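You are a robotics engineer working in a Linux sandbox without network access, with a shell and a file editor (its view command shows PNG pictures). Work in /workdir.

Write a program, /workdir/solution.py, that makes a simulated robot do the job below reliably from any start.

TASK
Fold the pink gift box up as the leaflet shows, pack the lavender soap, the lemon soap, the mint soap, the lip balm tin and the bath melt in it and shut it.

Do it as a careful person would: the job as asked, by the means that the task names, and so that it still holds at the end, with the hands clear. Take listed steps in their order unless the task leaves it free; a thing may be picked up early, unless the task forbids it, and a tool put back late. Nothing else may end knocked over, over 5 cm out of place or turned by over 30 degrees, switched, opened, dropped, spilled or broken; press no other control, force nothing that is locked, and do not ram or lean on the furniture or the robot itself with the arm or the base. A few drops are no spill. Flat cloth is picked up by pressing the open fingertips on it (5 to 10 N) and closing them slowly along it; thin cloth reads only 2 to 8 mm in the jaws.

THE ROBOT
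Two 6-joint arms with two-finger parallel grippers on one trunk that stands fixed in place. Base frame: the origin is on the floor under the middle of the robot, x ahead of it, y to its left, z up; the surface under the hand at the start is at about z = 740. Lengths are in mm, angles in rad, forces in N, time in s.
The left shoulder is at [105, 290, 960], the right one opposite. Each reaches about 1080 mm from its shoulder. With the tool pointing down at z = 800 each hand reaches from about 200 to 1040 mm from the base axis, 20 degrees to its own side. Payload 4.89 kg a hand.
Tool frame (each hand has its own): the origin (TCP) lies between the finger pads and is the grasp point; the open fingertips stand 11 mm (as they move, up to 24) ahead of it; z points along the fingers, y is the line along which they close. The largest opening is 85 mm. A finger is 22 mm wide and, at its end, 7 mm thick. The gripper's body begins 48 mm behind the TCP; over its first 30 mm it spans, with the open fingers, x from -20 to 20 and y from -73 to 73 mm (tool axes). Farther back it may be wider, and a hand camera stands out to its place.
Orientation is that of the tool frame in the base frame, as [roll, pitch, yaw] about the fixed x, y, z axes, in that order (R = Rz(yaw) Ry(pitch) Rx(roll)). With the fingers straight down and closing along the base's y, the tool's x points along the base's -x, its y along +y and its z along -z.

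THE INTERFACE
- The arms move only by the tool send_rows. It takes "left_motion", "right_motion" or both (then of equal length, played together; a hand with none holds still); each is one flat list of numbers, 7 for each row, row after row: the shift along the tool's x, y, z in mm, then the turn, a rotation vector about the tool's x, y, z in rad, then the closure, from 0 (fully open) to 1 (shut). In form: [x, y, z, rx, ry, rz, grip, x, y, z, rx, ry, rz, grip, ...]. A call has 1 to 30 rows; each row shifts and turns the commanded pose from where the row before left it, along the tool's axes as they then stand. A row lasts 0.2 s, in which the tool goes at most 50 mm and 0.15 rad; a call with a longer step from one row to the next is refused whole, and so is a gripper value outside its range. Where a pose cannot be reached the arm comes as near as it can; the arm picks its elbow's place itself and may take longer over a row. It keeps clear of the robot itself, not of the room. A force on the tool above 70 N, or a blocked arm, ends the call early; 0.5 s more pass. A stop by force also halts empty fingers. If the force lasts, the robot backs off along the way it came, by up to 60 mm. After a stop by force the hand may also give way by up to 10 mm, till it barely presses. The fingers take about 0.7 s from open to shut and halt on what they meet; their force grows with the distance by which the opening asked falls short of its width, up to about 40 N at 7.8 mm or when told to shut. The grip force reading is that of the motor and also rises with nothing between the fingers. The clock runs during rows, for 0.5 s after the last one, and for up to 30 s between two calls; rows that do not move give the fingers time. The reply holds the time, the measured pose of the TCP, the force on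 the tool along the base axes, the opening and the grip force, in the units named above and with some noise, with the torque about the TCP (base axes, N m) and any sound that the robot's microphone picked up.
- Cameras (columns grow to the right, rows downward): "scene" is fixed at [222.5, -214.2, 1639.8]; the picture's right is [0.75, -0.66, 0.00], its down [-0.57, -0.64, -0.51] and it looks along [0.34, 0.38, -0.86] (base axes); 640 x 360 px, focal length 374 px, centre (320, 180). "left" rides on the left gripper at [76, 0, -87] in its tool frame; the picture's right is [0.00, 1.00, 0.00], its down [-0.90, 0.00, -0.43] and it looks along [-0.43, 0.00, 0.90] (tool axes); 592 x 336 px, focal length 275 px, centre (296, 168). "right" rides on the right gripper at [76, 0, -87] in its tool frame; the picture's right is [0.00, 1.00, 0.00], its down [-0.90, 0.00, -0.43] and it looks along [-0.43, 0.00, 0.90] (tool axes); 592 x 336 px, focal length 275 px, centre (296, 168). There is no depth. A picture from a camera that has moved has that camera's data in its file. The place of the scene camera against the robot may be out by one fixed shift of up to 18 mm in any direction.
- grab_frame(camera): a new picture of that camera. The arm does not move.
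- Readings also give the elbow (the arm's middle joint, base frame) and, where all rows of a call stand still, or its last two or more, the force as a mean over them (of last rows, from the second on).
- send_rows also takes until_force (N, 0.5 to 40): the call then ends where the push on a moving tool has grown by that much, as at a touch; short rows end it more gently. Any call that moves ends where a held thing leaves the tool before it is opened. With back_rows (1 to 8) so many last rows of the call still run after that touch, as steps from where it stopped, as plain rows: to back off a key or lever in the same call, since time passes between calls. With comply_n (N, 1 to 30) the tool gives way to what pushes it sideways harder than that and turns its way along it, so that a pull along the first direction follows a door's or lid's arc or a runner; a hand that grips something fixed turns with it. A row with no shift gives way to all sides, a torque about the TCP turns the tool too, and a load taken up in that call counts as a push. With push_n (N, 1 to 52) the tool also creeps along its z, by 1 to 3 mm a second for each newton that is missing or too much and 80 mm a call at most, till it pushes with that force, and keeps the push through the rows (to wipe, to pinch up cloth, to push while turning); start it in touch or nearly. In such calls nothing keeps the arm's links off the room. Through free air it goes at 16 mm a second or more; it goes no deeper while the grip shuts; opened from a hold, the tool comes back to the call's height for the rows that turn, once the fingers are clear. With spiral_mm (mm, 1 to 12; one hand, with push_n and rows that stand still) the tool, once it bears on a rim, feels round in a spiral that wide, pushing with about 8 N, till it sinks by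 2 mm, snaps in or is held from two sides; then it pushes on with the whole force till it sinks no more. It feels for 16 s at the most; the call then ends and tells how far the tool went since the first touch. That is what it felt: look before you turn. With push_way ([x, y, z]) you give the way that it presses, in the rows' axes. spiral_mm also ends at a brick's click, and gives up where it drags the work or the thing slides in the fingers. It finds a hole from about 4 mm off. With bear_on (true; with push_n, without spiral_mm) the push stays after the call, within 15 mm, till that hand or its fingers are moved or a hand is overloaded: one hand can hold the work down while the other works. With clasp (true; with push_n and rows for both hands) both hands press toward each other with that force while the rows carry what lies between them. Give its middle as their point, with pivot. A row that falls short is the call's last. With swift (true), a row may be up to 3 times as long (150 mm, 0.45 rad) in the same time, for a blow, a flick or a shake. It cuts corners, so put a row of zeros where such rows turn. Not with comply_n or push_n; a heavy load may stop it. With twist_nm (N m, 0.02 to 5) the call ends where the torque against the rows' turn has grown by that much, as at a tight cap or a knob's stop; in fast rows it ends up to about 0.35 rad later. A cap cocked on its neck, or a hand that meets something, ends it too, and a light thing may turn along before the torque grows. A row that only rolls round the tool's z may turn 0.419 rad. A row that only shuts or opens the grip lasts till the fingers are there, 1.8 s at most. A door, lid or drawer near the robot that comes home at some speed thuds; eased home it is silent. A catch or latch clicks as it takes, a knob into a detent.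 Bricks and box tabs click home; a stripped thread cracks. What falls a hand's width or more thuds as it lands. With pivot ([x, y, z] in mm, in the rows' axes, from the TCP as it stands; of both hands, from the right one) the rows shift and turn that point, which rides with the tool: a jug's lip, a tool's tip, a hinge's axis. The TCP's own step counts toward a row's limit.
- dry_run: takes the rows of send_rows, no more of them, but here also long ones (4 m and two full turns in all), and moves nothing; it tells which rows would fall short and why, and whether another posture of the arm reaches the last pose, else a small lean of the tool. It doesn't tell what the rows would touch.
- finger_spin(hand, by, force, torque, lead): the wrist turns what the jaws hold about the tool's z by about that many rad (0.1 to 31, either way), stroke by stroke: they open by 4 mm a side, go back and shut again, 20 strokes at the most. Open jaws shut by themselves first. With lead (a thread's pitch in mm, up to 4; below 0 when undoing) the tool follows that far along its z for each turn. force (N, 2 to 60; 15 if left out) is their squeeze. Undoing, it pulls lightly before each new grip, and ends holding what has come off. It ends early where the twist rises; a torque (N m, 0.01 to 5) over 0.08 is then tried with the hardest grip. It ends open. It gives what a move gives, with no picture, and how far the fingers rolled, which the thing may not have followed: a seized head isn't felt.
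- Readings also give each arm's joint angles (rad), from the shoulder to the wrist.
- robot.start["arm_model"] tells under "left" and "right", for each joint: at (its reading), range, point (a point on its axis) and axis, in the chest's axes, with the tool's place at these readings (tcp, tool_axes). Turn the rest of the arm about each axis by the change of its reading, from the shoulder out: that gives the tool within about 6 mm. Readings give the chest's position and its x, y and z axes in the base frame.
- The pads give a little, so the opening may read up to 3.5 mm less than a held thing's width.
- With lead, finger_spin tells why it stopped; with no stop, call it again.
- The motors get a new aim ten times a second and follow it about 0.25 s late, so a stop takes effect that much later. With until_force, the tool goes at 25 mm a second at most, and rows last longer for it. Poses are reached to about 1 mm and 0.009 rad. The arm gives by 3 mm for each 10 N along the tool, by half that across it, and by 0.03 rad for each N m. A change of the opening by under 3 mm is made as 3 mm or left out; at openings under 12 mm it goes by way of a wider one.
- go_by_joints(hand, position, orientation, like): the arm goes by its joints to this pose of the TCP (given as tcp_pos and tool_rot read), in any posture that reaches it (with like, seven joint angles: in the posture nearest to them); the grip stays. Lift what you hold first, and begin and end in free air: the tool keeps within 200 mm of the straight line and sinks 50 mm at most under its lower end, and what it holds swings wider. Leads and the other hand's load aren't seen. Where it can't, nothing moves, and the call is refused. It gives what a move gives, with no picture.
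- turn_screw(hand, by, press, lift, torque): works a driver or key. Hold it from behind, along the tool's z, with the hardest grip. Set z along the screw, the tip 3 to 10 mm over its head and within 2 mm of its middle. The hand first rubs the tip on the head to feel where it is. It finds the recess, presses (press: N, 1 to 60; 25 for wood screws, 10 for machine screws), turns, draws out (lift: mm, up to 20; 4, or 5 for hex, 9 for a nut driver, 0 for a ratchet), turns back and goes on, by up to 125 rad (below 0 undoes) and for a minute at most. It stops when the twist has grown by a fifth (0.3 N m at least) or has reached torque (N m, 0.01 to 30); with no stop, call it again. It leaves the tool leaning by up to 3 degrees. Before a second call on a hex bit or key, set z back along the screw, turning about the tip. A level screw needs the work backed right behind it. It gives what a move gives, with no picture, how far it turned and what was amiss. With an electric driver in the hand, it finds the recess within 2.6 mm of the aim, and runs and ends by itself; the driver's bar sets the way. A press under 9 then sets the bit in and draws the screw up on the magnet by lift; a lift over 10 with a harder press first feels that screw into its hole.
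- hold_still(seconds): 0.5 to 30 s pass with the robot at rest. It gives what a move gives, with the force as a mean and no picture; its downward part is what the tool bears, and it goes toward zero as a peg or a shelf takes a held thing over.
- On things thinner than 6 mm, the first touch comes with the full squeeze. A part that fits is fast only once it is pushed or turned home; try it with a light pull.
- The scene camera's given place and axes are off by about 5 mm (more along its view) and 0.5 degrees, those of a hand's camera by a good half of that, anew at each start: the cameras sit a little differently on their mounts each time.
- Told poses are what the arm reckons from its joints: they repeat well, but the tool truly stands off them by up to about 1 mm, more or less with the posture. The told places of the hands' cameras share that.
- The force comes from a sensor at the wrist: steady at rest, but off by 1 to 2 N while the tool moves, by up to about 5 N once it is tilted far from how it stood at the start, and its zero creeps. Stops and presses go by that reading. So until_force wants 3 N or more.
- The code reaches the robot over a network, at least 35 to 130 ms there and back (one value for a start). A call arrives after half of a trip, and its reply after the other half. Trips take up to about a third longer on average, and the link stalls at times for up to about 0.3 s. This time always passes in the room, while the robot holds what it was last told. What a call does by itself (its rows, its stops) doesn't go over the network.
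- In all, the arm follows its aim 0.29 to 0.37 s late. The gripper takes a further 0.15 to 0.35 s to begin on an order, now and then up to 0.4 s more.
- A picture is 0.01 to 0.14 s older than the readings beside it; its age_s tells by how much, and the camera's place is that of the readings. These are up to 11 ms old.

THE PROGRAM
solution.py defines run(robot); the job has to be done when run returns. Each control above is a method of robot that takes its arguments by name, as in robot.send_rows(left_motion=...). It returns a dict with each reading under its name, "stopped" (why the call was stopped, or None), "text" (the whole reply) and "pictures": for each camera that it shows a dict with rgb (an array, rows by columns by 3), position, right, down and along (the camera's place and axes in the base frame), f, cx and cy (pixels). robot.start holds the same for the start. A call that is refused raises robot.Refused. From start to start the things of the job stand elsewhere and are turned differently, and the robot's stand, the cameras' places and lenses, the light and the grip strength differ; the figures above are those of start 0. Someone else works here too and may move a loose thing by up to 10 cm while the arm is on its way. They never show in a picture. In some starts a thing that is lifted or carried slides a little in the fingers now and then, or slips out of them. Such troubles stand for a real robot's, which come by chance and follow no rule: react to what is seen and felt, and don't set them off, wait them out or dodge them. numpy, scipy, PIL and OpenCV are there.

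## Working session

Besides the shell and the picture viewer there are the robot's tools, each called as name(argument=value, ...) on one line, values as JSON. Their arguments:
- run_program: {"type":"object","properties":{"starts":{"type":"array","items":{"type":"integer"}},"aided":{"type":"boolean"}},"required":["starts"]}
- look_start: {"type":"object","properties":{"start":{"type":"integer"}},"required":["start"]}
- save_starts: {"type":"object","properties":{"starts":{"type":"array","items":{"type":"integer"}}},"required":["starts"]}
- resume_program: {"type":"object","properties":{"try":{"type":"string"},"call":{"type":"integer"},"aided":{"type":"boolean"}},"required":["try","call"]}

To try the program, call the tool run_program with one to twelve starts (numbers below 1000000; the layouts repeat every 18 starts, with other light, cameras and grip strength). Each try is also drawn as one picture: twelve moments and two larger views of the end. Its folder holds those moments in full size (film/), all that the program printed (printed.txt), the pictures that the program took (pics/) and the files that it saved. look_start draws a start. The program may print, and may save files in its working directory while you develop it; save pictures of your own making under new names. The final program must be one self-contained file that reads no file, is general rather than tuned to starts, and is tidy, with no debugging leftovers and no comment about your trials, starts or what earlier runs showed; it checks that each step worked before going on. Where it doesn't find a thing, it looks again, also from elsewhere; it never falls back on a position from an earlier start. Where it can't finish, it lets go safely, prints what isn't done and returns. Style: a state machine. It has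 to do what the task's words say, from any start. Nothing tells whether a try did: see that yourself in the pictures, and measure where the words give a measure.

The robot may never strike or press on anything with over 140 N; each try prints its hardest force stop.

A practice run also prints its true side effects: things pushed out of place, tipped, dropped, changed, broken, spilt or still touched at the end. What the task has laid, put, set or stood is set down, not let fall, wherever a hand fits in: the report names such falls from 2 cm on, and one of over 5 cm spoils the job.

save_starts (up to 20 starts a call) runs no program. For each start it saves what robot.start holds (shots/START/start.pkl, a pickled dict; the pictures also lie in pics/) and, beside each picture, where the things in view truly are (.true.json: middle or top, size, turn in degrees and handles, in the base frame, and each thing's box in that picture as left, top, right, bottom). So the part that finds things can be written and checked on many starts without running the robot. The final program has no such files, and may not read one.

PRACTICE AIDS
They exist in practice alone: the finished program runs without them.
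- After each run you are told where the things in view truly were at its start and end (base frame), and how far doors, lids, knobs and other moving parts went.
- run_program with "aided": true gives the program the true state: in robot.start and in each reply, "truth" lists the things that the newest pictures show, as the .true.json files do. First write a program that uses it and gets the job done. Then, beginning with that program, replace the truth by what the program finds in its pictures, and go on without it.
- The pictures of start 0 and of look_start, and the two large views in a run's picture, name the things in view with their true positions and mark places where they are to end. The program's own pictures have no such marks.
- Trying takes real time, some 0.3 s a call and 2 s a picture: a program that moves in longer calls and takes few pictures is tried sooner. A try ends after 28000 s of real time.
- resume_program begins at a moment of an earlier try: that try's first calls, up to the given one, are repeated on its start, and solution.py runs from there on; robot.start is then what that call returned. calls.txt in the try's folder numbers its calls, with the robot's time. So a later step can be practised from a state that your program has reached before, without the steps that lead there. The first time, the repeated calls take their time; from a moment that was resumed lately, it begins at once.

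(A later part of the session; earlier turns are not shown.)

```bash
cd /workdir; sed -n 1,400p src/d_job.py
```

```text
# ---------------------------------------------------------------- choosing where to work

TABLE = Frame()


def along_edges(corners, spacing=12):
    corners = np.asarray(corners, float)[:, :2]
    points = np.vstack([np.linspace(a, b, int(np.linalg.norm(b - a) / spacing) + 1, endpoint=False)
                        for a, b in zip(corners, np.roll(corners, -1, 0))])
    return np.column_stack([points, np.zeros(len(points))])


# What a stage of the work needs, in the box's frame: free ground for the card and the fingers,
# and reach for the outermost places of the left and the right wrist.
Site = namedtuple('Site', 'ground left right')
LID_OUTLINE = (127, 173), (127, 246), (70, 308)
SITES = SIDES_SITE, FRONT_SITE, LID_SITE, PACKING_SITE = (
    Site(along_edges(mirrored((88, -182), (150, -130), (178, -20), (178, 20), (150, 130), *LID_OUTLINE)),
         [(-140, -100, 0), (-160, 0, 0)], [(60, 110, 0), (0, -200, 0)]),
    Site(along_edges(mirrored((15, -215), (90, -182), (97, -75), (97, 125), *LID_OUTLINE)),
         [(-165, 20, 0), (-110, -60, 0)], [(0, -290, 0), (0, 30, 0)]),
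    Site(along_edges(mirrored((97, -80), (97, 125), (163, 190), (163, 220), *LID_OUTLINE[1:], (15, 345))),
         [(-110, -60, 0), (-90, 390, 0)], [(55, 205, 0), (180, 200, 0)]),
    Site(along_edges(mirrored((110, -95), (110, 125), (90, 240), (20, 320))),
         [(-110, -60, 0), (0, 350, 0)], [(0, -240, 0), (-50, 40, 0)]),
)
WORK_XS, WORK_YS, WORK_YAWS = range(420, 501, 10), range(70, 341, 15), range(-85, -49, 5)
ENOUGH_ROOM = 9


def clearance(room, points):
    cells = np.round((points[:, :2] - MAP_ORIGIN) / MAP_CELL).astype(int)
    return room[tuple(np.clip(cells, 0, np.array(MAP_SHAPE) - 1).T)].min()


def margin(arms, room, site, pose):
    """By how much the box at this pose (x, y, yaw) has the room and the reach that the site needs."""
    frame = Frame(*pose)
    beyond = [max(span[0] - value, value - span[-1]) for value, span in zip(pose, (WORK_XS, WORK_YS, WORK_YAWS))]
    if beyond[0] > 10 or beyond[1] > 10 or beyond[2] > 3:
        return -np.inf
    return min(clearance(room, frame.outward(site.ground)) - ENOUGH_ROOM,
               arms.reach_left('left', frame.outward(site.left)), arms.reach_left('right', frame.outward(site.right)))


def choose_first_side(arms, room, frame):
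    """The side of the blank, and the place along it, where both hands have the most room."""
    def merit(choice):
        hand, v = choice
        s = SIGN[hand]
        finger = frame.outward([(s * u, v + beside, 0) for u in (148, 160, 172) for beside in (-12, 12)])
        reach = min(0, arms.reach_left(hand, finger), arms.reach_left(OTHER[hand], frame.outward([(-s * 160, v, 0)])))
        crossed = hand == 'left' and frame.yaw > -35
        return min(clearance(room, finger), 20) + reach - abs(v) / 20 - 15 * crossed

    return max(((hand, v) for hand in HANDS for v in range(-50, 51, 25)), key=merit)


def choose_slide(arms, room, site, pose, ground_plan):
    """The poses by which the box slides to where it suits this site and, if it can, the later ones."""
    sites = SITES[[each is site for each in SITES].index(True):]

    def merit(goal):
        now, *later = (margin(arms, room, each, goal) for each in sites)
        return (min(now, 5) + min(now, 30) / 5 + sum(np.clip(value, 0, 4) for value in later)
                - abs(goal[2] + 70) / 10 - np.linalg.norm(goal[:2] - pose[:2]) / 80)

    def leg(start, end):
        count = int(max(np.linalg.norm(end[:2] - start[:2]) / 15, abs(end[2] - start[2]) / 3)) + 1
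        return list(np.linspace(start, end, count + 1)[1:])

    def gap(step):
        return clearance(room, Frame(*step).outward(ground_plan))

    present, needed = margin(arms, room, site, pose), min(gap(pose) - MAP_CELL, ENOUGH_ROOM)
    if present >= 0:
        return []
    goals = [vec(x, y, yaw) for x in WORK_XS for y in WORK_YS for yaw in WORK_YAWS]
    goals = [goal for goal in goals if margin(arms, room, site, goal) > present + 3]
    for goal in sorted(goals, key=merit, reverse=True)[:100]:
        for aside in (0, 30, 60, 90):
            middle = (pose + goal) / 2 + vec(0, aside, 0)
            steps = leg(pose, middle) + leg(middle, goal)
            if all(gap(step) >= needed for step in steps):
                return steps
    return []


# ---------------------------------------------------------------- the box as it is folded

def shapes(panels, *angles):
    return [dict(zip(panels, row)) for row in angles]


def angles_of(panel, *angles):
    return [{panel: angle} for angle in angles]


# The shapes that a step can leave behind; the last of each list is the one that is meant.
EAR_SPLAY = -39  # a side that comes up throws its ears outward
SIDE_SHAPES = {hand: shapes((f'{hand} side', f'{hand} front ear', f'{hand} back ear'), (0, 0, 0), (18, 0, 0),
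                            (35, 0, 0), (55, -10, -10), (72, -25, -25), (89, 0, 0), (89, EAR_SPLAY, EAR_SPLAY))
               for hand in HANDS}
FRONT_PANELS = ('front wall', 'wall top', 'inner wall')
FRONT_SHAPES = shapes(FRONT_PANELS, (0, 0, 0), (0, 1, 26), (18, 1, 26), (50, 1, 26), (35, 1, 26))
TUCK_SHAPES = shapes(FRONT_PANELS, (35, 1, 26), (45, 15, 50), (52, 32, 72), (68, 45, 90), (90, 80, 99))
TIPPED_SHAPES = shapes(('back wall', 'tipped'), (0, 0), (20, 0), (39, 0), (20, 1), (30, 1), (48, 1), (39, 1))
LID_SHAPES = shapes(('back wall', 'lid', 'flap'), (39, 0, 63), (60, 15, 63), (85, 35, 63), (88, 52, 63),
                    (90, 65, 70), (90, 75, 90), (90, 83, 90), (90, 91, 90))

# A fold: the middle of its crease, the way that its panel runs and how far, the push that lifts
# the panel, and how far and how long it is bent so that it stays within `rest` when let go.
Fold = namedtuple('Fold', 'crease way depth push angle seconds rest')
FOLDS = {
    'left side': Fold((-HALF_WIDTH, 0), 180, WALL, 28, 170, 4, 78),
    'right side': Fold((HALF_WIDTH, 0), 0, WALL, 28, 170, 4, 78),
    'left wing': Fold((-WING_CREASE, 205), 180, WING_DEPTH, 32, 180, 3, 88),
    'right wing': Fold((WING_CREASE, 205), 0, WING_DEPTH, 32, 180, 3, 88),
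    'flap': Fold((0, FLAP_CREASE), 90, FLAP_DEPTH, 32, 125, 2, 48),
}
LIFTED = 14  # from this angle on a fingertip gets under a panel


def along_panels(end, *links, off=CARD / 2):
    """A point `off` the outer face of a row of panels, each (angle, length), at this end of the base."""
    def way(angle):
        return vec(0, SIGN[end] * cos(angle), sin(angle))

    angles = np.cumsum([angle for angle, _ in links])
    return (vec(0, SIGN[end] * HALF_DEPTH, CARD / 2) + off * way(angles[-1] - 90)
            + sum(length * way(angle) for angle, (_, length) in zip(angles, links)))


def front_point(front, top, inner, along, off=CARD / 2):
    return along_panels('front', (front, WALL), (top, WALL_TOP), (inner, along), off=off)


def lid_point(back, lid, along):
    return along_panels('back', (back, WALL), (lid, along))


def flap_point(lid, flap, along):
    return along_panels('back', (90, WALL), (lid, LID_LENGTH), (flap, along))


def tipped(point, angle):
    """Where a point of the box's tray goes when the tray is tipped about its back crease."""
    crease = vec(0, HALF_DEPTH, CARD / 2)
    return crease + rotation((-1, 0, 0), angle) @ (vec(*point) - crease)


# ---------------------------------------------------------------- the job

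class State(Enum):
    SURVEY = 'finding the blank'
    FIRST_SIDE = 'raising the first side'
    SECOND_SIDE = 'raising the second side'
    EARS = 'folding the ears in'
    FRONT_WALL = 'raising the front wall'
    TUCK = 'tucking the inner wall in'
    BACK_WALL = 'folding the back wall'
    LID_PARTS = "folding the lid's wings and flap"
    LOWER = 'standing the box on its base'
    PACK = 'packing the things'
    SHUT = 'shutting the lid'
    DONE = 'done'


ATTEMPTS, PACKING_ATTEMPTS = 8, 20
PARKING = {'left': (420, 600, 250), 'right': (420, -300, 250)}
BOX_OUTLOOKS = (((520, 300), (500, -130)), ((430, 480), (420, 60)), ((600, 130), (560, -330)))
THING_OUTLOOKS = ((400, -160), (570, -160), (400, 90), (420, -390), (570, 90), (420, 280))
GRIP_POINT = (0, 0, 21)  # the fingers' end when they hold a thing
REAR_FINGERTIP = (0, 42.5, 11)  # the inner edge of one finger's end when the hand is open
GRIP_HEIGHT, OVER_THINGS, OVER_WALLS = 10, 47, 78
GRIP_LEANS = (0, -15, 15, -25, 25)  # close to its shoulder the hand only comes down aslant


class Job:
    """The state machine.  Each state starts from a fresh look at the box, does what is still to be
    done, looks whether it worked, and returns the next state or raises a Setback."""

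    def __init__(self, robot):
        self.robot, self.arms, self.sight = robot, Arms(robot), Sight()
        self.shape = self.sight.state
        self.choices = []  # the lists of shapes among which the next look decides
        self.room = self.first_hand = self.in_hand = None
        self.order, self.put_off, self.failed_grips = list(THINGS), set(), []
        self.packed = {}  # the place of each thing that is in the box
        self.state = State.SURVEY

    def run(self):
        setbacks, recovering = Counter(), False
        while self.state is not State.DONE:
            try:
                if recovering:
                    self.let_go()
                    if self.state is not State.SURVEY:
                        self.look()
                self.state, recovering = getattr(self, self.state.name.lower())(), False
            except (Setback, self.robot.Refused) as setback:
                print(f'Setback while {self.state.value}: {setback}.')
                setbacks[self.state] += 1
                recovering = True
                if setbacks[self.state] == (PACKING_ATTEMPTS if self.state is State.PACK else ATTEMPTS):
                    return self.give_up()
        print('The box is folded, packed and shut.')

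    def give_up(self):
        with suppress(Setback, self.robot.Refused):
            self.let_go()
        states = list(State)
        print('Not done: ' + '; '.join(left.value for left in states[states.index(self.state):-1]) + '.')
        missing = [thing.name for thing in THINGS if thing not in self.packed]
        print('Not packed: ' + (', '.join(missing) or 'nothing') + '.')

    def let_go(self):
        """Put down what is held and draw both hands back from the work."""
        for hand in HANDS:
            self.arms.accept_pose(hand)
        if self.in_hand and self.is_holding():
            self.put_back()
        self.in_hand = None
        ways = [self.way(hand).grip(min(self.arms.width(hand) + 10, FULL_OPENING)) for hand in HANDS]
        for way in ways:
            if way.end()[2] < 200:
                way.to(way.end() - 50 * way.frame.axes.T @ way.aims[-1].axes[:, 2], step=25)
        self.arms.play(*(way.up_to(200) for way in ways), slack=40)
        for hand in HANDS:
            self.arms.accept_pose(hand)

    # Looking.

    def way(self, hand, point=TIP, frame=None):
        return Way(self.arms, hand, frame or self.sight.frame(), point)

    def where(self, hand, point=TIP):
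        position, axes = self.arms.pose(hand)
        return self.sight.frame().inward(position + axes @ point)

    def force(self, hand):
        return self.arms.force(hand) @ self.sight.frame().axes

    def park(self, hand):
        self.way(hand, frame=TABLE).up_to(200).to(PARKING[hand], 180, UPRIGHT).go()

    def views_from(self, *ways):
        """Move there, let the hands come to rest, and take a picture with each."""
        self.arms.play(*(way.wait(0.4) for way in ways))
        for way in ways:
            if np.linalg.norm(self.arms.pose(way.hand)[0] - way.aims[-1].position) > 2:
                self.arms.accept_pose(way.hand)
        return [self.arms.view(way.hand) for way in ways]

    def views_of_box(self):
        """Both hands stand back, high over the box's sides, and look at it."""
        box = self.sight.frame()
        middle = box.outward((0, 150 if self.shape['tipped'] else 30, 0))
        yaw = np.clip(box.yaw, WORK_YAWS[0], WORK_YAWS[-1])
        reach = middle[:2] + 110 * heading(yaw)[:2] - self.arms.shoulder['right']
        frame = Frame(*(middle[:2] - reach * max(0, 1 - 830 / np.linalg.norm(reach))), yaw)
        return self.views_from(*(
            self.way(hand, frame=frame).up_to(100).to((SIGN[hand] * 110, 0, 220), 90 - 90 * SIGN[hand], UPRIGHT)
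            .to(opening=FULL_OPENING) for hand in HANDS))

    def search_for_box(self):
        for places in BOX_OUTLOOKS:
            views = self.views_from(*(
                self.way(hand, frame=TABLE).up_to(220).to((*place, 330), 180, (15, 0), FULL_OPENING)
                for hand, place in zip(HANDS, places)))
            if self.sight.search(views, self.choices):
                return views
        raise Setback('the box is nowhere to be seen')

    def look(self):
        """Bring the box's pose and shape up to date."""
        views = self.views_of_box()
        if not self.sight.track(views, self.choices):
            self.search_for_box()
            views = self.views_of_box()
            require(self.sight.track(views, self.choices), 'the box does not look as it should')
        return views

    def expect(self, *choices):
        self.choices = choices
        for options in choices:
            self.shape.update(options[-1])

    # Working the card.

    def hold(self, hand, u, v, way, force=45, lean=30, above=80):
        """Press the card on the table with shut fingers, the hand leaning toward `way`."""
        path = self.way(hand, HEEL).to((u, v, above), way, lean * heading(way), 0)
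        path.through((u, v, z) for z in (6, 4, 2, 0, 3 - force / 5, 3 - force / 3)).wait().go()
        missing = force * UP - self.force(hand)
        self.way(hand, HEEL).to(vec(u, v, 3 - force / 3) - missing / STIFFNESS).go()
        require(self.force(hand)[2] > force / 2 and self.where(hand, HEEL)[2] < 8, 'the card is not held down')

    def toward_lid(self):
        """The heading nearest to the lid's that the left wrist reaches with ease."""
        return max(110, 28 - self.shape['yaw'])

    def pry(self, hand, crease, way, depth, push, point=TOE, top=50, ramp=0):
        """Lift a flat panel: a fingertip pushes its edge toward the crease and takes it up by friction.

        The push builds up over the first `ramp` degrees.  Returns the crease as it was felt.
        """
        out = heading(way)
        self.way(hand, point).to(crease + (depth + 8) * out + 4 * UP).wait(0.4).go()
        if self.force(hand)[2] < 4:
            self.arms.accept_pose(hand)  # takes out the arm's own error of height
        self.way(hand, point).to(crease + (depth + 7) * out - 0.8 * UP).go()
        height, load = self.where(hand, point)[2], self.force(hand)[2]
        require(height < 1.5 or load < 4, 'the finger came down on something')
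        grazing = (min((load - 2) / STIFFNESS[2], 1.4) - 0.8 if load > 2 else -0.8 - max(0, height)) * UP
        for beyond in (3, 6):
            self.way(hand, point).to(crease + (depth - beyond) * out + grazing, step=2).wait().go()
            if self.force(hand) @ out > 5.5:
                break
        else:
            raise Setback("the panel's edge was not felt")
        edge = self.where(hand, point)
        crease = crease + out * ((edge - crease) @ out - depth) + (edge[2] - 0.3) * UP

        def arc(angle, inward):
            return crease + (depth - inward) * (cos(angle) * out + sin(angle) * UP)

        full = push / 3
        lifting = [arc(angle, 3 + (full - 3) * angle / ramp if angle < ramp else full)
                   for angle in (0, *range(0, 20, 2), *range(20, top + 1, 4))]
        self.way(hand, point).through(lifting).go()
        easing = [arc(share * top, inward) for share, inward in ((0.8, full), (0.6, full), (0.45, 0), (0.4, -8))]
        self.way(hand, point).through(easing).to(crease + (depth + 8) * out + 6 * UP).go()
        return crease + 1.8 * UP

    def fold(self, hand, name, angle_now, along=0):
        """Get a finger under a panel and bend it well past where it is to stay."""
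        fold = FOLDS[name]
        out, crease = heading(fold.way), vec(fold.crease[0], fold.crease[1] + along, 0)
        point, spin = (HEEL, fold.way + 180) if name == 'flap' else (TOE, fold.way)
        beside = crease + (fold.depth + 9) * out
        self.way(hand, point).to(beside + 80 * UP, spin, UPRIGHT, 0).go()
        if angle_now < LIFTED:
            crease = self.pry(hand, crease, fold.way, fold.depth, fold.push, point)
        else:
            crease = crease + CARD / 2 * UP
            self.way(hand, point).to(beside + 6 * UP).go()

        def arc(angle, radius):
            return crease + radius * (cos(angle) * out + sin(angle) * UP)

        def on_panel(angle):
            return arc(angle, fold.depth - 12) + CARD / 2 * (sin(angle) * out - cos(angle) * UP)

        path = self.way(hand, point).through(arc(angle, fold.depth - 4) - 10 * UP for angle in (18, 26, 34, 44, 56))
        path.through(map(on_panel, np.linspace(75, fold.angle, 9))).wait(fold.seconds + ROW_TIME).go()
        path = self.way(hand, point).through(map(on_panel, np.linspace(fold.angle, 60, 6)[1:]))
        path.to(crease + 25 * out + 75 * UP).go()

    def raise_side(self, hand, along=0):
        name = f'{hand} side'
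        angle = self.shape[name]
        if angle < FOLDS[name].rest:
            self.expect(SIDE_SHAPES[hand])
            self.way(hand).to((SIGN[hand] * 170, along, 150), FOLDS[name].way, UPRIGHT, 0).go()
            self.hold(OTHER[hand], -SIGN[hand] * 25, along, FOLDS[name].way + 180)
            self.fold(hand, name, angle, along)
            self.look()
        require(self.shape[name] >= FOLDS[name].rest, f'the {name} does not stand')

    def fold_ear(self, hand, end):
        """Sweep an ear round its upright crease until it almost lies on the side wall."""
        s, t = SIGN[hand], SIGN[end]

        def behind(angle, gap=0):
            way, face = vec(-s * sin(angle), t * cos(angle), 0), vec(s * cos(angle), t * sin(angle), 0)
            return (vec(s * HALF_WIDTH, t * EAR_CREASE, 9) + 42 * way
                    + (CARD / 2 + gap + 11 * abs(face[0]) + 12 * abs(face[1])) * face)

        self.way(hand).to(behind(-52, 4) + 61 * UP, 90 - 90 * s, UPRIGHT, 0).go()
        require(not self.way(hand).to(behind(-52, 4)).go(until_force=20), 'the finger came down on the card')
        self.way(hand).through(map(behind, np.linspace(-30, 165, 12))).wait(0.6).go()
        self.way(hand).through(map(behind, (135, 105, 68))).up_to(65).go()

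    def pinch_side(self, hand, v, lean=UPRIGHT):
        grip = vec(SIGN[hand] * HALF_WIDTH, v, 26)
        self.way(hand).to(grip + 65 * UP, 270, lean, 30).to(grip + 35 * UP).go()
        require(not self.way(hand).to(grip).go(until_force=15), 'the fingers came down on the side wall')
        self.way(hand).grip(0).wait().go()
        return grip

    def slide_to(self, site):
        """If the box lacks room or reach for the next stage, take it by a side wall and slide it."""
        hand, pose = self.first_hand, vec(*(self.shape[key] for key in Sight.POSE))
        ground_plan = np.vstack([along_edges(corners) for corners, _, is_face in fold_up(self.shape) if is_face])
        steps = choose_slide(self.arms, self.room, site, pose, ground_plan)
        if steps:
            self.park(OTHER[hand])
            grip = self.pinch_side(hand, 0)
            path = self.way(hand, frame=TABLE)
```

```bash
cd /workdir; sed -n 400,762p src/d_job.py
```

```text
            path = self.way(hand, frame=TABLE)
            for x, y, yaw in steps:
                path.to(Frame(x, y, yaw).outward(grip), 270 + yaw)
            self.shape.update(zip(Sight.POSE, steps[-1]))
            path.wait().go(carrying=True)
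            self.way(hand).grip(30).up_to(90).go()
            self.look()
            require(np.linalg.norm(self.sight.frame().origin[:2] - steps[-1][:2]) < 20, 'the box did not come along')

    # The states that fold the box.

    def survey(self):
        first_views = [self.arms.view(hand) for hand in HANDS]
        views = self.search_for_box()
        seen_at = self.sight.frame().origin
        views += self.look()
        require(np.linalg.norm(self.sight.frame().origin - seen_at) < 15, 'the blank has been moved')
        require(self.sight.calibrate(views), 'the pictures of the blank do not agree')
        self.room = self.sight.room(first_views + views)
        return State.FIRST_SIDE

    def first_side(self):
        hand, along = choose_first_side(self.arms, self.room, self.sight.frame())
        begun = [side for side in HANDS if self.shape[f'{side} side'] > LIFTED]
        self.first_hand = begun[0] if begun else hand
        self.raise_side(self.first_hand, along if self.first_hand == hand else 0)
        return State.SECOND_SIDE

    def second_side(self):
        self.slide_to(SIDES_SITE)
        self.raise_side(OTHER[self.first_hand])
        return State.EARS

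    def ears(self):
        def unfolded(hand):
            return [end for end in ('front', 'back') if self.shape[f'{hand} {end} ear'] < 65]

        for hand in HANDS:
            ends = unfolded(hand)
            if ends:
                self.expect(*(angles_of(f'{hand} {end} ear', EAR_SPLAY, 0, 40, 86) for end in ends))
                self.hold(OTHER[hand], -SIGN[hand] * 25, 0, 90 + 90 * SIGN[hand])
                for end in ends:
                    self.fold_ear(hand, end)
                self.look()
                require(not unfolded(hand), f'a {hand} ear is not folded in')
        return State.FRONT_WALL

    def front_wall(self):
        if self.shape['front wall'] < 25:
            self.slide_to(FRONT_SITE)
            lifted = self.shape['inner wall'] >= LIFTED
            self.expect(FRONT_SHAPES)
            self.way('right', TOE).to((40, -170, 130), 270, UPRIGHT, 0).to((0, -186, 80)).go()
            self.hold('left', 0, 20, self.toward_lid())
            if not lifted:
                self.pry('right', vec(0, -128, 0), 270, 49, 25, top=68, ramp=16)
            path = self.way('right', TOE).to((0, -185, 10.5))
            path.to((0, -180, 10.5), lean=(0, -25), step=8).through([(0, -163, 10.5), (0, -152, 18)], step=8).go()
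            self.way('right', TOE).through(front_point(angle, 10, 40, 20) for angle in range(20, 81, 10)).wait().go()
            self.way('right', TOE).through([front_point(55, 10, 40, 20), (0, -150, 60), (0, -180, 70)]).go()
            self.look()
        require(self.shape['front wall'] >= 25, 'the front wall has not come up')
        return State.TUCK

    def tuck(self):
        if self.shape['front wall'] < 80:
            rolled = self.shape['wall top'] + self.shape['inner wall'] > 90
            self.expect(TUCK_SHAPES)
            self.way('right').to((30, -200, 130), 360, (0, -10), 60).go()
            self.hold('left', 0, 50, self.toward_lid(), force=32)
            self.roll_inner_wall(30, rolled)
            self.press_tabs_home(30)
            self.look()
        require(self.shape['front wall'] >= 80, "the inner wall's tabs have not taken")
        path = self.way('right').to((0, -72, 70), 360, UPRIGHT, 0).to((0, -72, 54)).wait()
        path.to((0, -72, 35), step=4).wait(1.5).up_to(90).go()  # flattens the wall's top
        return State.BACK_WALL

    def roll_inner_wall(self, u, rolled):
        """The right hand's inner finger rolls the inner wall over, then both fingers close on the wall."""
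        def inner_fingertip(opening):
            return 0, -opening / 2, 24 - opening / 12

        if rolled:  # it already lies over the ears, so the outer finger stands the front wall up
            path = self.way('right', inner_fingertip(44)).to((u, -105, 90), lean=(0, -35), opening=44)
            path.to((u, -105, 60)).to((u, -46, 62), step=6)
        else:
            path = self.way('right', inner_fingertip(60)).to((u, -200, 70)).to((u, -160, 62))
            for stage in ((45, 5, 30, 30, 8), (65, 10, 35, 32, 8), (88, 15, 40, 34, 6), (88, 20, 55, 34, 3),
                          (88, 25, 70, 34)):
                path.to(front_point(*stage) + (u, 0, 0), step=7)
        path.wait().go()
        path = self.way('right', inner_fingertip(44)).to((u, -39, 50), lean=(0, -10), opening=44, step=5).wait(0.4)
        path.to((u, -40, 36), step=5).wait().go()
        for opening, height in ((33, 26), (22, 18), (13, 20)):
            path = self.way('right', (0, 0, 23))
            path.to((u, opening / 2 - 78.5, height), lean=UPRIGHT, opening=opening, step=4).wait(0.4).go()
        require(self.arms.width('right') < 26, 'the inner wall has not rolled over')

    def press_tabs_home(self, u):
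        """While the right hand keeps the wall together, the left presses on its ridge until both tabs click."""
        self.arms.clicks = 0
        self.way('left', HEEL).up_to(90).to((-45, -20, 90), 145, 35 * heading(145)).to((-45, -73, 75)).go()
        for v, opening in ((-73, 8), (-75, 4), (-73, 11)):
            self.way('right', (0, 0, 23)).to((u, -73.3, 22), opening=opening).wait(0.8).go()
            self.way('left', HEEL).to((-45, v, 58), step=6).go()
            for height in range(50, 29, -4):
                self.way('left', HEEL).to((-45, v, height), step=2).go()
                if self.arms.clicks > 1 or self.force('left')[2] > 54:
                    break
            self.way('left', HEEL).up_to(75).go()
            if self.arms.clicks > 1:
                break
        self.way('left', HEEL).to((-100, -20, 100)).go()
        self.way('right').grip(21).up_to(90).go()

    def back_wall(self):
        """With the lid held down, tip the whole tray over the back wall's crease."""
        if self.shape['back wall'] < 25:
            self.slide_to(LID_SITE)
            self.expect(TIPPED_SHAPES)
            self.hold('right', 40, 190, 0, lean=35, above=120)
            grip = self.pinch_side('left', -10, (0, -10))

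            def swing(angles):
                path = self.way('left')
                for angle in angles:
                    path.to(tipped(grip, angle), lean=(0, angle * 8 / 9 - 10))
                return path

            swing(range(10, 51, 10)).wait().go(carrying=True)
            swing(range(60, 91, 10)).wait(4.6).go(carrying=True)
            swing((80, 70, 60, 52)).grip(30).go()
            self.way('left').to(tipped(grip + 45 * UP, 52)).go()
            self.look()
        require(self.shape['back wall'] >= 25, 'the back wall has sprung back flat')
        return State.LID_PARTS

    def lid_parts(self):
        for name, hand in (('left wing', 'left'), ('flap', 'left'), ('right wing', 'right')):
            angle, rest = self.shape[name], FOLDS[name].rest
            if angle < rest:
                self.expect(angles_of(name, 0, 18, 35, 50, 80, 63 if name == 'flap' else 97),
                            shapes(('tipped',), (0,), (1,)))
                if hand == 'left':
                    self.hold('right', 40, 190, 0, lean=35, above=120)
                else:
                    self.hold('left', -25, 195, 180, above=120)
                self.fold(hand, name, angle)
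                self.look()
                require(self.shape[name] >= rest, f'the {name} does not stand')
        return State.LOWER

    def lower(self):
        """Press the tray down by its front wall; the lid comes up behind it."""
        if self.shape['tipped']:
            self.expect(shapes(('tipped',), (1,), (0,)))
            ridge, angle = vec(45, -73, 52), self.shape['back wall'] + 10
            path = self.way('right', HEEL).to((45, -10, 200), 360, (35, 0), 0)
            path.through(tipped(ridge, a) for a in (*np.arange(angle, 8, -4.5), 6, 3, 1.5, 0))
            path.to(ridge - 2 * UP).wait().go()
            self.way('right', HEEL).to(ridge + 20 * UP, step=10).go()
            self.look()
        require(not self.shape['tipped'], 'the box still rests on its lid')
        return State.PACK

    # Packing.

    def pack(self):
        """Pack the next thing; but first one that keeps the fingers from it."""
        if not self.packed:
            self.slide_to(PACKING_SITE)
        thing = next((thing for thing in self.order if thing not in self.packed), None)
        if thing is None:
            self.look()
            return State.SHUT
        self.park('left')
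        place = next(place for place in thing.places if place not in self.packed.values())
        grip = self.locate(thing, place)
        if grip.in_the_way not in (None, *self.packed) and (thing, grip.in_the_way) not in self.put_off:
            self.put_off.add((thing, grip.in_the_way))
            self.order.insert(0, grip.in_the_way)
            return State.PACK
        self.failed_grips.append(grip)
        if not grip.width:
            self.push_over(grip)
            raise Setback(f'the {thing.name} did not lie flat and had to be pushed over')
        self.pick(thing, grip)
        if grip.width > thing.width:
            self.put(SPARE_PLACE)
            raise Setback(f'the {thing.name} lay too close to something and had to be moved first')
        self.put(place)
        self.failed_grips = []
        self.check_contents({**self.packed, thing: place})
        return State.PACK

    def check_contents(self, places):
        """Of the things that were set down in the box, those count as packed that lie in their places."""
        path = self.way('right').up_to(130).to((0, 5, 150), 270, UPRIGHT).to(opening=FULL_OPENING)
        view, = self.views_from(path)
        require(self.sight.track([view]), 'the box has been moved')
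        self.packed = {}
        for thing, place in places.items():
            found = self.sight.find(view, thing, self.sight.frame().outward((*place.middle, 0)), 9)
            if found and found.tall < HEADROOM:
                self.packed[thing] = place
        require(self.packed == places, 'a thing is not in its place')

    def locate(self, thing, place):
        """Find the thing, come to stand over it, and return the grip for it."""
        for outlook in THING_OUTLOOKS:
            path = self.way('right', frame=TABLE).up_to(150).to((*outlook, 260), 180, (20, 0), FULL_OPENING)
            view, = self.views_from(path)
            found = self.sight.find(view, thing, vec(*outlook), 300)
            for height, radius in ((150, 110), (100, 40)):
                if found:
                    view, = self.views_from(self.over(self.choose_grip(view, thing, found, place), height))
                    found = self.sight.find(view, thing, found.middle, radius)
            if found:
                return self.choose_grip(view, thing, found, place)
        self.order.sort(key=lambda other: other is thing)  # it may turn up when the others are gone
        raise Setback(f'the {thing.name} is nowhere to be seen')

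    def over(self, grip, height, opening=None):
        path = self.way('right', GRIP_POINT, TABLE)
        return path.to((*grip.spot, height), grip.spin, grip.lean * heading(grip.spin), opening)

    def choose_grip(self, view, thing, found, place):
        """The best grip in reach, with the least turn on the way to the place.  Failures count against it."""
        def drawback(grip):
            return grip.drawback + 1.5 * sum(
                np.linalg.norm(grip.spot - failed.spot) < 10 and abs(sin(grip.spin - failed.spin)) < 0.45
                for failed in self.failed_grips if failed.width == grip.width)

        least = np.clip(place.spin + self.sight.frame().yaw - 90, 130, 170)
        for grip in sorted(self.sight.grips(view, thing, found), key=drawback):
            for lean in GRIP_LEANS:
                grip = grip._replace(spin=(grip.spin - least) % 180 + least, lean=lean)
                if self.arms.can_follow(self.over(grip, 80).to((*grip.spot, 0))):
                    return grip
        raise Setback(f'the {thing.name} is out of reach')

    def push_over(self, grip):
        """Sweep across the spot, away from the box's walls and just above whatever lies flat."""
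        offset, way = grip.spot - self.sight.frame().origin[:2], heading(grip.spin + 90)[:2]
        u, v, _ = self.sight.frame().inward((*grip.spot, 0))
        if (way @ offset > 0) == (abs(u) < HALF_WIDTH and abs(v) < HALF_DEPTH):
            way = -way
        start = grip._replace(spot=grip.spot - 28 * way)
        self.over(start, OVER_WALLS, 0).wait(0.6).go()
        require(not self.over(start, THING_TOP + 12).go(until_force=8), 'the finger came down on something')
        self.over(grip._replace(spot=grip.spot + 22 * way), THING_TOP + 12).go(until_force=8)

    def pick(self, thing, grip):
        def close_at(height):
            self.way('right', GRIP_POINT).up_to(height).grip(grip.width - 5).go()
            return self.arms.width('right') - grip.width

        self.over(grip, 70, grip.width + 11).wait(0.4).to((*grip.spot, OVER_THINGS)).go()
        height = GRIP_HEIGHT
        if self.over(grip, height).go(until_force=8):
            # On the tray's rim the fingers are low enough.  Higher up they only get what lies higher, too.
            height = self.where('right', GRIP_POINT)[2] + 2
            height = height if height < THING_TOP - 4 else max(height, THING_TOP + 3)
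        excess = close_at(height)
        if excess > 1.3 and height < TRAY_RIM + 2:  # the rim may be between the fingers as well
            self.way('right').grip(grip.width + 11).go()
            excess = close_at(TRAY_RIM + 2)
        require(excess < 6, f'the fingers have closed on more than the {thing.name}')
        self.in_hand = thing, grip
        self.check_grip()

    def is_holding(self):
        return self.arms.width('right') > self.in_hand[1].width - 3.5 and self.arms.reading['right_finger_force'] > 8

    def check_grip(self):
        require(self.is_holding(), f'the {self.in_hand[0].name} is not in the fingers')

    def put(self, place):
        """Carry the thing low over the table, lift it over the wall only, and set it down."""
        path = self.way('right', GRIP_POINT).up_to(OVER_THINGS)
        (u, v, _), lean = path.end(), self.in_hand[1].lean * heading(place.spin)
        if u > 170 or v > 100:
            path.to((165, np.clip(v, -60, 20), OVER_THINGS), place.spin, lean, step=35)
        path.up_to(OVER_WALLS).to((*place.middle, OVER_WALLS), place.spin, lean, step=35).go(carrying=True)
        self.set_down(self.way('right', GRIP_POINT).to((*place.middle, GRIP_HEIGHT - 1.5)))

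    def set_down(self, way):
        name = self.in_hand[0].name
        self.check_grip()
        way.go(until_force=6, carrying=True)
        require(self.where('right', GRIP_POINT)[2] < GRIP_HEIGHT + 15, f'something is in the way of the {name}')
        self.in_hand = None
        self.way('right', GRIP_POINT).grip(self.arms.width('right') + 6).up_to(30).up_to(OVER_WALLS).go()

    def put_back(self):
        """Set the thing in the right hand down where it was taken from."""
        grip = self.in_hand[1]
        self.way('right', GRIP_POINT).up_to(OVER_WALLS).go(carrying=True)
        self.over(grip, OVER_WALLS).go(carrying=True)
        self.set_down(self.over(grip, GRIP_HEIGHT - 1))

    # Shutting.

    def shut(self):
        if self.shape['lid'] < 85:
            back_wall = self.shape['back wall']
            self.expect(LID_SHAPES)
            self.bring_lid_over(back_wall)
            require(any(self.guide_flap_in() for _ in range(3)), 'the flap does not go in')
            for angles in ((82, 85), (87, 89)):
                self.rock_lid(*angles).go()
            self.way('left', REAR_FINGERTIP).to((0, 84, 40)).to((0, 90, 90)).go()
            self.look()
        require(self.shape['lid'] >= 85, 'the lid has not stayed shut')
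        return State.DONE

    def bring_lid_over(self, back_wall):
        """The right hand steadies the box; the left hand's front finger swings the lid half shut."""
        knuckle, fingertip = (0, -61, -11), (0, -49.5, 11)
        _, v, z = lid_point(back_wall, 0, LID_LENGTH)
        left = self.way('left', knuckle).to((-150, v + 25, 230), 180, (0, 10), FULL_OPENING)
        left.to((0, v + 25, max(z + 50, 200))).to((0, v + 15, z))
        right = self.way('right', HEEL).to((60, -100, 100), 310, 35 * heading(310), 0).to((30, -73, 60))
        self.arms.play(left, right)
        self.way('right', HEEL).to((30, -73, 48), step=2).wait().go()
        left = self.way('left', knuckle)
        for share in np.linspace(0, 1, 8):
            left.to(lid_point(back_wall + share * (88 - back_wall), 3, LID_LENGTH), lean=(0, 10 + 25 * share))
        left.wait().go()
        left = self.way('left', fingertip)
        for lid, along in ((14, 116), (22, 108), (30, 100), (38, 94), (46, 91)):
            left.to(lid_point(89, lid, along), lean=(0, 39))
        left.wait().go()
        self.way('right', HEEL).to((30, -73, 60)).to((50, -120, 70)).go()
        self.way('left', REAR_FINGERTIP).through([(0, 87, 45), (0, 84, 38)], step=6).go()

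    def rock_lid(self, *angles):
        """With one fingertip behind the back wall, the open left hand leans so that the other holds the lid."""
        path = self.way('left', REAR_FINGERTIP)
        for lid in np.array(angles) + 2.5:  # the fingers give a little
            lean = np.degrees(np.arccos((3.5 * cos(lid) - 14.5 * sin(lid) - 1.5) / FULL_OPENING)) - lid
            path.to((0, 80, 35), lean=(0, lean))
        return path.wait()

    def guide_flap_in(self):
        """The right hand holds the flap in while the lid comes down.  True where it is behind the front wall."""
        self.rock_lid(58, 61).go()
        right = self.way('right', TOE).to((0, -110, 135), 270, (0, -20), 0)
        right.through(flap_point(61, flap, 28) for flap in range(20, 121, 10)).wait().go()
        steps = [(lid, np.interp(lid, (61, 73, 79), (181, 190, 177)) - lid, np.interp(lid, (73, 79), (28, 17)))
                 for lid in np.arange(62, 79.5, 1.0)]
        self.arms.play(self.rock_lid(*(lid for lid, _, _ in steps)),
                       self.way('right', TOE).through(flap_point(*step) for step in steps))
        self.way('right', TOE).to((0, -85, 64)).to((0, -120, 100)).go()
        views = self.views_from(self.way('right').to((70, -110, 130), 360, (10, 0), FULL_OPENING))
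        self.sight.choose(views, shapes(('lid', 'flap'), (76, 35), (79, 97)))
        return self.shape['flap'] > 90


def run(robot):
    Job(robot).run()
```

```bash
cd /workdir; grep -n -m1 -A0 "DEV FAIL" runs/038_start54/log.txt; grep -n "DEV FAIL\|Setback" runs/038_start*/log.txt | grep -v "does not look\|nowhere to be seen" | cut -c1-170; echo; awk '/DEV FAIL/{f=1} f{print; n++} n>30{exit}' runs/038_start54/log.txt; cat dev.py
```

```text
328:Setback while shutting the lid: DEV FAIL of the lid.
runs/038_start54/log.txt:202:Setback while packing the things: DEV DROP of lemon soap.
runs/038_start54/log.txt:238:Setback while packing the things: DEV DROP of mint soap.
runs/038_start54/log.txt:276:Setback while packing the things: DEV DROP of lip balm tin.
runs/038_start54/log.txt:328:Setback while shutting the lid: DEV FAIL of the lid.
runs/038_start55/log.txt:192:Setback while packing the things: DEV DROP of lemon soap.
runs/038_start55/log.txt:228:Setback while packing the things: DEV DROP of mint soap.
runs/038_start55/log.txt:279:Setback while packing the things: DEV DROP of bath melt.
runs/038_start55/log.txt:313:Setback while shutting the lid: DEV FAIL of the lid.
runs/038_start58/log.txt:175:Setback while packing the things: DEV DROP of lavender soap.
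runs/038_start58/log.txt:191:Setback while packing the things: the lavender soap is not in the fingers.
runs/038_start58/log.txt:225:Setback while packing the things: DEV DROP of lemon soap.
runs/038_start58/log.txt:261:Setback while packing the things: DEV DROP of mint soap.
runs/038_start58/log.txt:281:Setback while packing the things: the mint soap is not in the fingers.
runs/038_start58/log.txt:304:Setback while packing the things: the mint soap lay too close to something and had to be moved first.
runs/038_start58/log.txt:342:Setback while packing the things: DEV DROP of lip balm tin.
runs/038_start58/log.txt:364:Setback while packing the things: a thing is not in its place.
runs/038_start58/log.txt:413:Setback while shutting the lid: DEV FAIL of the lid.
runs/038_start59/log.txt:246:Setback while packing the things: DEV DROP of bath melt.
runs/038_start60/log.txt:192:Setback while packing the things: DEV DROP of lavender soap.
runs/038_start60/log.txt:210:Setback while packing the things: the lavender soap is not in the fingers.
runs/038_start60/log.txt:254:Setback while packing the things: DEV DROP of lemon soap.
runs/038_start60/log.txt:288:Setback while packing the things: stopped in row 6 (right hand): the held thing left the tool.
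runs/038_start60/log.txt:339:Setback while packing the things: DEV DROP of bath melt.
runs/038_start60/log.txt:380:Setback while shutting the lid: the lid has not stayed shut.
runs/038_start63/log.txt:184:Setback while packing the things: DEV DROP of lavender soap.
runs/038_start63/log.txt:200:Setback while packing the things: the lavender soap is not in the fingers.
runs/038_start63/log.txt:219:Setback while packing the things: the lavender soap lay too close to something and had to be moved first.
runs/038_start63/log.txt:257:Setback while packing the things: DEV DROP of lemon soap.
runs/038_start65/log.txt:118:Setback while folding the back wall: stopped in row 7 (left hand): the held thing left the tool.
runs/038_start65/log.txt:207:Setback while packing the things: DEV DROP of lemon soap.
runs/038_start65/log.txt:241:Setback while packing the things: DEV DROP of mint soap.
runs/038_start65/log.txt:257:Setback while packing the things: the mint soap is not in the fingers.
runs/038_start65/log.txt:291:Setback while packing the things: DEV DROP of lip balm tin.
runs/038_start65/log.txt:330:Setback while packing the things: DEV DROP of bath melt.
runs/038_start67/log.txt:177:Setback while packing the things: DEV DROP of lavender soap.
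runs/038_start67/log.txt:198:Setback while packing the things: the lavender soap lay too close to something and had to be moved first.
runs/038_start67/log.txt:291:Setback while packing the things: DEV DROP of bath melt.
runs/038_start68/log.txt:253:Setback while packing the things: DEV DROP of bath melt.
runs/038_start69/log.txt:192:Setback while packing the things: DEV DROP of lemon soap.
runs/038_start69/log.txt:226:Setback while packing the things: DEV DROP of mint soap.
runs/038_start70/log.txt:183:Setback while packing the things: DEV DROP of lavender soap.
runs/038_start70/log.txt:205:Setback while packing the things: a thing is not in its place.
runs/038_start70/log.txt:304:Setback while packing the things: DEV DROP of bath melt.
runs/038_start70/log.txt:340:Setback while shutting the lid: DEV FAIL of the lid.
runs/038_start84/log.txt:195:Setback while packing the things: DEV DROP of lemon soap.
runs/038_start84/log.txt:213:Setback while packing the things: something is in the way of the lemon soap.
runs/038_start84/log.txt:236:Setback while packing the things: the lemon soap lay too close to something and had to be moved first.
runs/038_start84/log.txt:287:Setback while packing the things: DEV DROP of lip balm tin.
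runs/038_start84/log.txt:309:Setback while packing the things: a thing is not in its place.
runs/038_start84/log.txt:343:Setback while packing the things: DEV DROP of bath melt.

Setback while shutting the lid: DEV FAIL of the lid.
#341 712s let_go l (0.2 61.6 199.3) F(-0 -0 -1) w85/0 r (62.0 -129.3 200.0) F(1 1 -1) w10/0 bw=50 ld=39 lbe=87 rbe=86
#342 716s views_from l (-109.2 37.4 219.7) F(0 -0 -0) w85/0 r (110.8 37.6 219.9) F(0 0 -0) w85/0
  TRACK #344 ok=0 a=0.40 cpu 0.7 err (0.7 8.9 0.2) ld=-1/39 rfe=84/90 
#345 722s views_from l (-61.4 117.6 329.8) F(-0 -1 -1) w85/0 r (333.9 -56.9 330.5) F(0 0 -0) w85/0
  TRACK #347 ok=0 a=0.21 cpu 0.8 err (1.4 59.2 175.0) bw=93/50 ld=45/39 
#348 726s views_from l (-262.4 97.4 329.2) F(-0 -0 -1) w85/0 r (127.2 -62.8 330.0) F(1 -0 0) w85/0
  TRACK #350 ok=0 a=0.23 cpu 0.8 err (-1.7 114.4 -176.1) wt=80/87 iw=99/92 ld=23/39 f=86/66 rfe=84/90 
#351 732s views_from l (126.0 131.3 329.5) F(-0 -0 -1) w85/0 r (542.3 -70.7 329.9) F(0 -1 -1) w85/0
  TRACK #353 ok=1 a=0.56 cpu 0.8 err (-6.9 43.0 -176.3) bw=30/50 ld=2/39 
#354 740s views_from l (-108.8 -23.6 219.4) F(0 -1 -0) w85/0 r (97.7 49.3 220.4) F(1 -0 -1) w85/0
  TRACK #356 ok=0 a=0.23 cpu 0.7 err (-0.4 54.0 -179.1) wt=80/87 
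Setback while shutting the lid: the box does not look as it should.
#357 743s let_go l (-108.8 -23.6 219.4) F(0 -1 -0) w85/0 r (97.8 49.3 220.4) F(1 -1 -0) w85/0
#358 744s views_from l (-104.1 -11.8 220.2) F(-0 -1 -1) w85/0 r (104.3 60.4 219.8) F(0 0 -0) w85/0
  TRACK #360 ok=0 a=0.23 cpu 0.7 err (-2.6 49.9 178.7) wt=80/87 
#361 751s views_from l (-61.4 116.6 330.6) F(0 0 -1) w85/0 r (332.6 -55.6 331.3) F(0 -0 -0) w85/0
  TRACK #363 ok=0 a=0.12 cpu 0.7 err (5.4 86.1 -40.3) bw=98/50 
#364 755s views_from l (-262.1 97.1 330.7) F(0 -0 -1) w85/0 r (126.5 -62.3 330.8) F(1 -1 -1) w85/0
  TRACK #366 ok=0 a=0.23 cpu 0.7 err (-1.2 112.1 -174.4) wt=80/87 iw=99/92 ld=24/39 f=89/66 rfe=84/90 
#367 761s views_from l (125.6 130.7 330.0) F(-0 -0 -1) w85/0 r (541.6 -69.2 331.0) F(0 -1 -0) w85/0
  TRACK #369 ok=1 a=0.49 cpu 0.6 err (-7.4 43.7 -175.1) bw=28/50 ld=5/39 
#370 768s views_from l (-108.6 -22.4 220.7) F(-0 -0 -1) w85/0 r (98.9 49.2 220.3) F(1 -1 -1) w85/0
  TRACK #372 ok=0 a=0.28 cpu 0.8 err (-0.2 54.6 -179.5) wt=80/87 
Setback while shutting the lid: the box does not look as it should.
#373 771s let_go l (-108.6 -22.4 220.7) F(0 -0 -1) w85/0 r (99.0 49.2 220.3) F(1 -0 -0) w85/0
#374 773s views_from l (-104.2 -11.5 219.5) F(0 -1 -0) w85/0 r (104.5 61.4 220.0) F(1 -0 -0) w85/0
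  TRACK #376 ok=0 a=0.21 cpu 0.8 err (-2.7 49.1 178.3) wt=80/87 
#377 779s views_from l (-61.0 116.8 329.2) F(-0 -1 -1) w85/0 r (333.4 -55.1 330.0) F(-0 -0 -1) w85/0
  TRACK #379 ok=0 a=0.11 cpu 0.7 err (3.3 86.8 -41.9) bw=95/50 ld=45/39 
#380 783s views_from l (-262.2 96.9 329.3) F(0 -0 -1) w85/0 r (126.8 -61.8 330.2) F(0 -1 -0) w85/0


# ======== development hooks
import builtins, os, pickle, sys, time, traceback
STOP_AT, OVERRIDE, BEGIN, DROPS = None, False, None, 0
DROPPED={}
def print(*a):
    with open('log.txt','a') as f: builtins.print(*a,file=f)
def _f(v,n=1): return '('+' '.join('%.*f'%(n,x) for x in v)+')'
NAMES={'flap':'lid flap','left wing':'left lid wing','right wing':'right lid wing'}
def true_state(truth):
    T={t['name'].replace('pink gift box ',''):t for t in truth}
    if 'pink gift box' not in T: return None,T
    b=T['pink gift box']; S={k:T[NAMES.get(k,k)]['now'] for k in PANELS if NAMES.get(k,k) in T}
    S['tipped']=float(b['tilt']>12)
    L={'back wall':(0,76.5),'lid':(0,124.5),'lid flap':(0,267.4),'left lid wing':(-87,195.9),'right lid wing':(87,195.9)} if S['tipped'] else {'back wall':(0,76.5),'front wall':(0,-76.5),'left side':(-91.5,0),'right side':(91.5,0)}
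    if not S['tipped'] and abs(S.get('back wall',9))<1: L.update({'lid flap':(0,267.4),'left lid wing':(-87,195.9),'right lid wing':(87,195.9)})
    P=[(complex(*l),complex(*T[k]['pivot'][:2])) for k,l in L.items() if k in T]
    if not S['tipped']: P.append((0j,complex(*b['centre'][:2])))
    if S['tipped'] and len(P)<3: return None,T
    if len(P)>2:
        l,w=np.array(P).T; r=((w-w.mean())*np.conj(l-l.mean())).sum(); r/=abs(r); o=w.mean()-r*l.mean()
        S.update(x=o.real,y=o.imag,yaw=float(np.degrees(np.angle(r))))
    else: S.update(x=b['centre'][0],y=b['centre'][1],yaw=b['yaw'])
    return S,T
def short(k): return ''.join(w[0] for w in k.split())+('d' if k=='lid' else '')
class Proxy:
    def __init__(s,r): s.r=r; s.start=r.start; s.Refused=r.Refused; s.n=0; s.truth=r.start.get('truth',[]); s.seen={}; s.t=0; s.last=r.start
    def call(s,f,**k):
        r=f(**k); s.n+=1; s.truth=r.get('truth',s.truth); s.t=r.get('time_s',s.t); return r
    def dry_run(s,**k):
        r=s.call(s.r.dry_run,**k)
        if 'every row' not in r['text']: print('  DRY',r['text'][:150])
        return r
    def grab_frame(s,**k): return s.call(s.r.grab_frame,**k)
    def send_rows(s,**k):
        f=sys._getframe(1); drop=False
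        while f.f_back and not isinstance(f.f_locals.get('self'),Job): f=f.f_back
        if DROPS and f.f_code.co_name=='put':
            name=JOB.in_hand[0].name; rng=np.random.default_rng(int(s.t*100))
            if DROPPED.get(name,0)<1 and rng.random()<DROPS:
                DROPPED[name]=1; drop=True; rows=np.array(k['right_motion']).reshape(-1,7); i=rng.integers(1,max(2,len(rows)-1)) if rng.random()<.5 else rng.integers(1,4)
                rows[i:,6]-=16/85; k['right_motion']=[float(x) for x in rows[:i+3].ravel()]
        r=s.call(s.r.send_rows,**k)
        S,T=true_state(s.truth); fr=Frame(S['x'],S['y'],S['yaw']) if S else JOB.sight.frame(); o=[]
        for h in HANDS:
            if h+'_motion' in k:
                p=vec(*r[h+'_tcp_pos'])-TABLE_Z*UP+Rotation.from_euler('xyz',r[h+'_tool_rot']).as_matrix()@TIP
                o+=[h[0],_f(fr.inward(p)),'F'+_f(vec(*r[h+'_ft_force'])@fr.axes,0),'w%.0f/%.0f'%(r[h+'_width'],r[h+'_finger_force'])]
        for key,v in (S or {}).items():
            if abs(v-s.seen.get(key,0))>(.9 if key in('x','y','yaw','tipped') else 2.5): s.seen[key]=v; o.append('%s=%.0f'%(short(key) if key!='yaw' else 'yaw',v))
        o+=[l[:110] for l in r['text'].split('\n') if l.startswith(('heard','stopped')) or 'short' in l or 'reach' in l]
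        print('#%d %.0fs %s'%(s.n,s.t,f.f_code.co_name),*o)
        if drop: JOB.arms.reading=r; raise Setback('DEV DROP of '+name)
        return r
RECORDS=[]
def record(kind,views,**k):
    RECORDS.append(dict(kind=kind,calls=[(v.call,v.hand) for v in views],truth=PROXY.truth,**k)); pickle.dump(RECORDS,open('records.pkl','wb'))
_view=Arms.view
def _v(s,hand):
    v=_view(s,hand); v.call=PROXY.n; return v
Arms.view=_v
def compare(tag,s,views,ok,before,choices,t0):
    record(tag,views,before=before,after=dict(s.state),choices=choices)
    S,T=true_state(PROXY.truth); a=s.agreement(views); head='  %s #%d ok=%d a=%.2f cpu %.1f'%(tag.upper(),PROXY.n,ok,a,time.process_time()-t0)
    if not S: print(head,_f([s.state[k] for k in Sight.POSE]),*['%s=%.0f'%(short(k),s.state[k]) for c in choices for k in c[0]]); return ok
    e=Frame(S['x'],S['y'],S['yaw']).inward((s.state['x'],s.state['y'],0)); dy=(s.state['yaw']-S['yaw']+180)%360-180
    bad=[k for k in S if k not in Sight.POSE and abs(S[k]-s.state[k])>(5 if k!='tipped' else .5)]
    over=OVERRIDE and tag=='track' and (not ok or np.hypot(*e[:2])>(3.5 if s.state['left',0] else 12) or abs(dy)>1.5 or any(k=='tipped' or abs(S[k]-s.state[k])>14 for k in bad))
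    print(head,'err',_f([e[0],e[1],dy]),*['%s=%.0f/%.0f'%(short(k),s.state[k],S[k]) for k in bad],'OVERRIDE' if over else '')
    if over: s.state.update(S); return True
    return ok or (OVERRIDE and tag=='calibrate')
_track,_cal,_find,_room=Sight.track,Sight.calibrate,Sight.find,Sight.room
def _t(s,views,choices=()):
    b=dict(s.state); t0=time.process_time(); return compare('track',s,views,_track(s,views,choices),b,choices,t0)
def _c(s,views):
    b=dict(s.state); t0=time.process_time(); r=compare('calibrate',s,views,_cal(s,views),b,(),t0); print('  mounts',_f([s.state[k] for k in Sight.MOUNTS],2)); return r
def _fi(s,view,thing,near,radius):
    r=_find(s,view,thing,near,radius); t=true_state(PROXY.truth)[1].get(thing.name)
    if radius==75: return r
    record('find',[view],before=dict(s.state),thing=thing.name,near=near,radius=radius)
    there=t is not None and np.abs(vec(*t['centre'][:2])-near[:2]).max()<radius
    e=None if r is None or t is None else vec(*(r.middle-t['centre'][:2]),(r.yaw-t['yaw']+90)%180-90 if thing.length>thing.width else 0)
    if r is None or radius>20 or r.tall>18 or e is None or np.abs(e).max()>3: print('  FIND #%d %s r%d'%(PROXY.n,thing.name,radius),None if r is None else _f(r.middle) if e is None else 'err'+_f(e),'EDGE%d'%r.tall if r and r.tall>18 else '','' if t is None or (not t.get('tilt') and t['centre'][2]<755) else 'TILT %s z%.0f'%(t.get('tilt'),t['centre'][2]-740))
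    return r
_loc=Job.locate
def _l(s,thing,place):
    g=_loc(s,thing,place); print('  GRIP',thing.name,'at',_f(g.spot),'spin %.0f w%d lean %d d%.1f'%(g.spin,g.width,g.lean,g.drawback),g.in_the_way.name if g.in_the_way else ''); return g
Job.locate=_l
FAIL_SHUT=0; _guide=Job.guide_flap_in
def _g(s):
    rng=np.random.default_rng(int(PROXY.t*100))
    if 'shut' not in DROPPED:
        DROPPED['shut']=1
        if rng.random()<FAIL_SHUT:
            s.rock_lid(58,61).go()
            if rng.random()<.6: s.rock_lid(65,69,73,76).go()
            raise Setback('DEV FAIL of the lid')
    return _guide(s)
Job.guide_flap_in=_g
def _r(s,views):
    r=_room(s,views); np.save('room.npy',r.astype(np.float16)); return r
Sight.track,Sight.calibrate,Sight.find,Sight.room=_t,_c,_fi,_r
class Stop(Exception): pass
def wrap(state):
    f=getattr(Job,state.name.lower())
    def g(s):
        print('== %s after #%d'%(state.name,PROXY.n))
        pickle.dump(dict(state=state.name,n=PROXY.n,shape=dict(s.shape),room=s.room,first_hand=s.first_hand,packed={t.name:tuple(p) for t,p in s.packed.items()},choices=s.choices),open('job_%03d.pkl'%PROXY.n,'wb'))
        if state.name==STOP_AT: raise Stop
        return f(s)
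    setattr(Job,state.name.lower(),g)
for _s in list(State)[:-1]: wrap(_s)
def run(robot):
    global PROXY,JOB
    PROXY=Proxy(robot); JOB=Job(PROXY)
    if BEGIN:
        JOB.state=State[BEGIN['state']]; JOB.shape.update(BEGIN['shape']); JOB.first_hand=BEGIN['first_hand']; JOB.packed={t:Place(*BEGIN['packed'][t.name]) for t in THINGS if t.name in BEGIN['packed']}; JOB.choices=BEGIN['choices']; JOB.room=np.full(MAP_SHAPE,99.); PROXY.n=BEGIN['n']
    try: JOB.run()
    except Stop: pass
    except Exception: print(traceback.format_exc()); builtins.print(traceback.format_exc().split('\n')[-2][:150])
```

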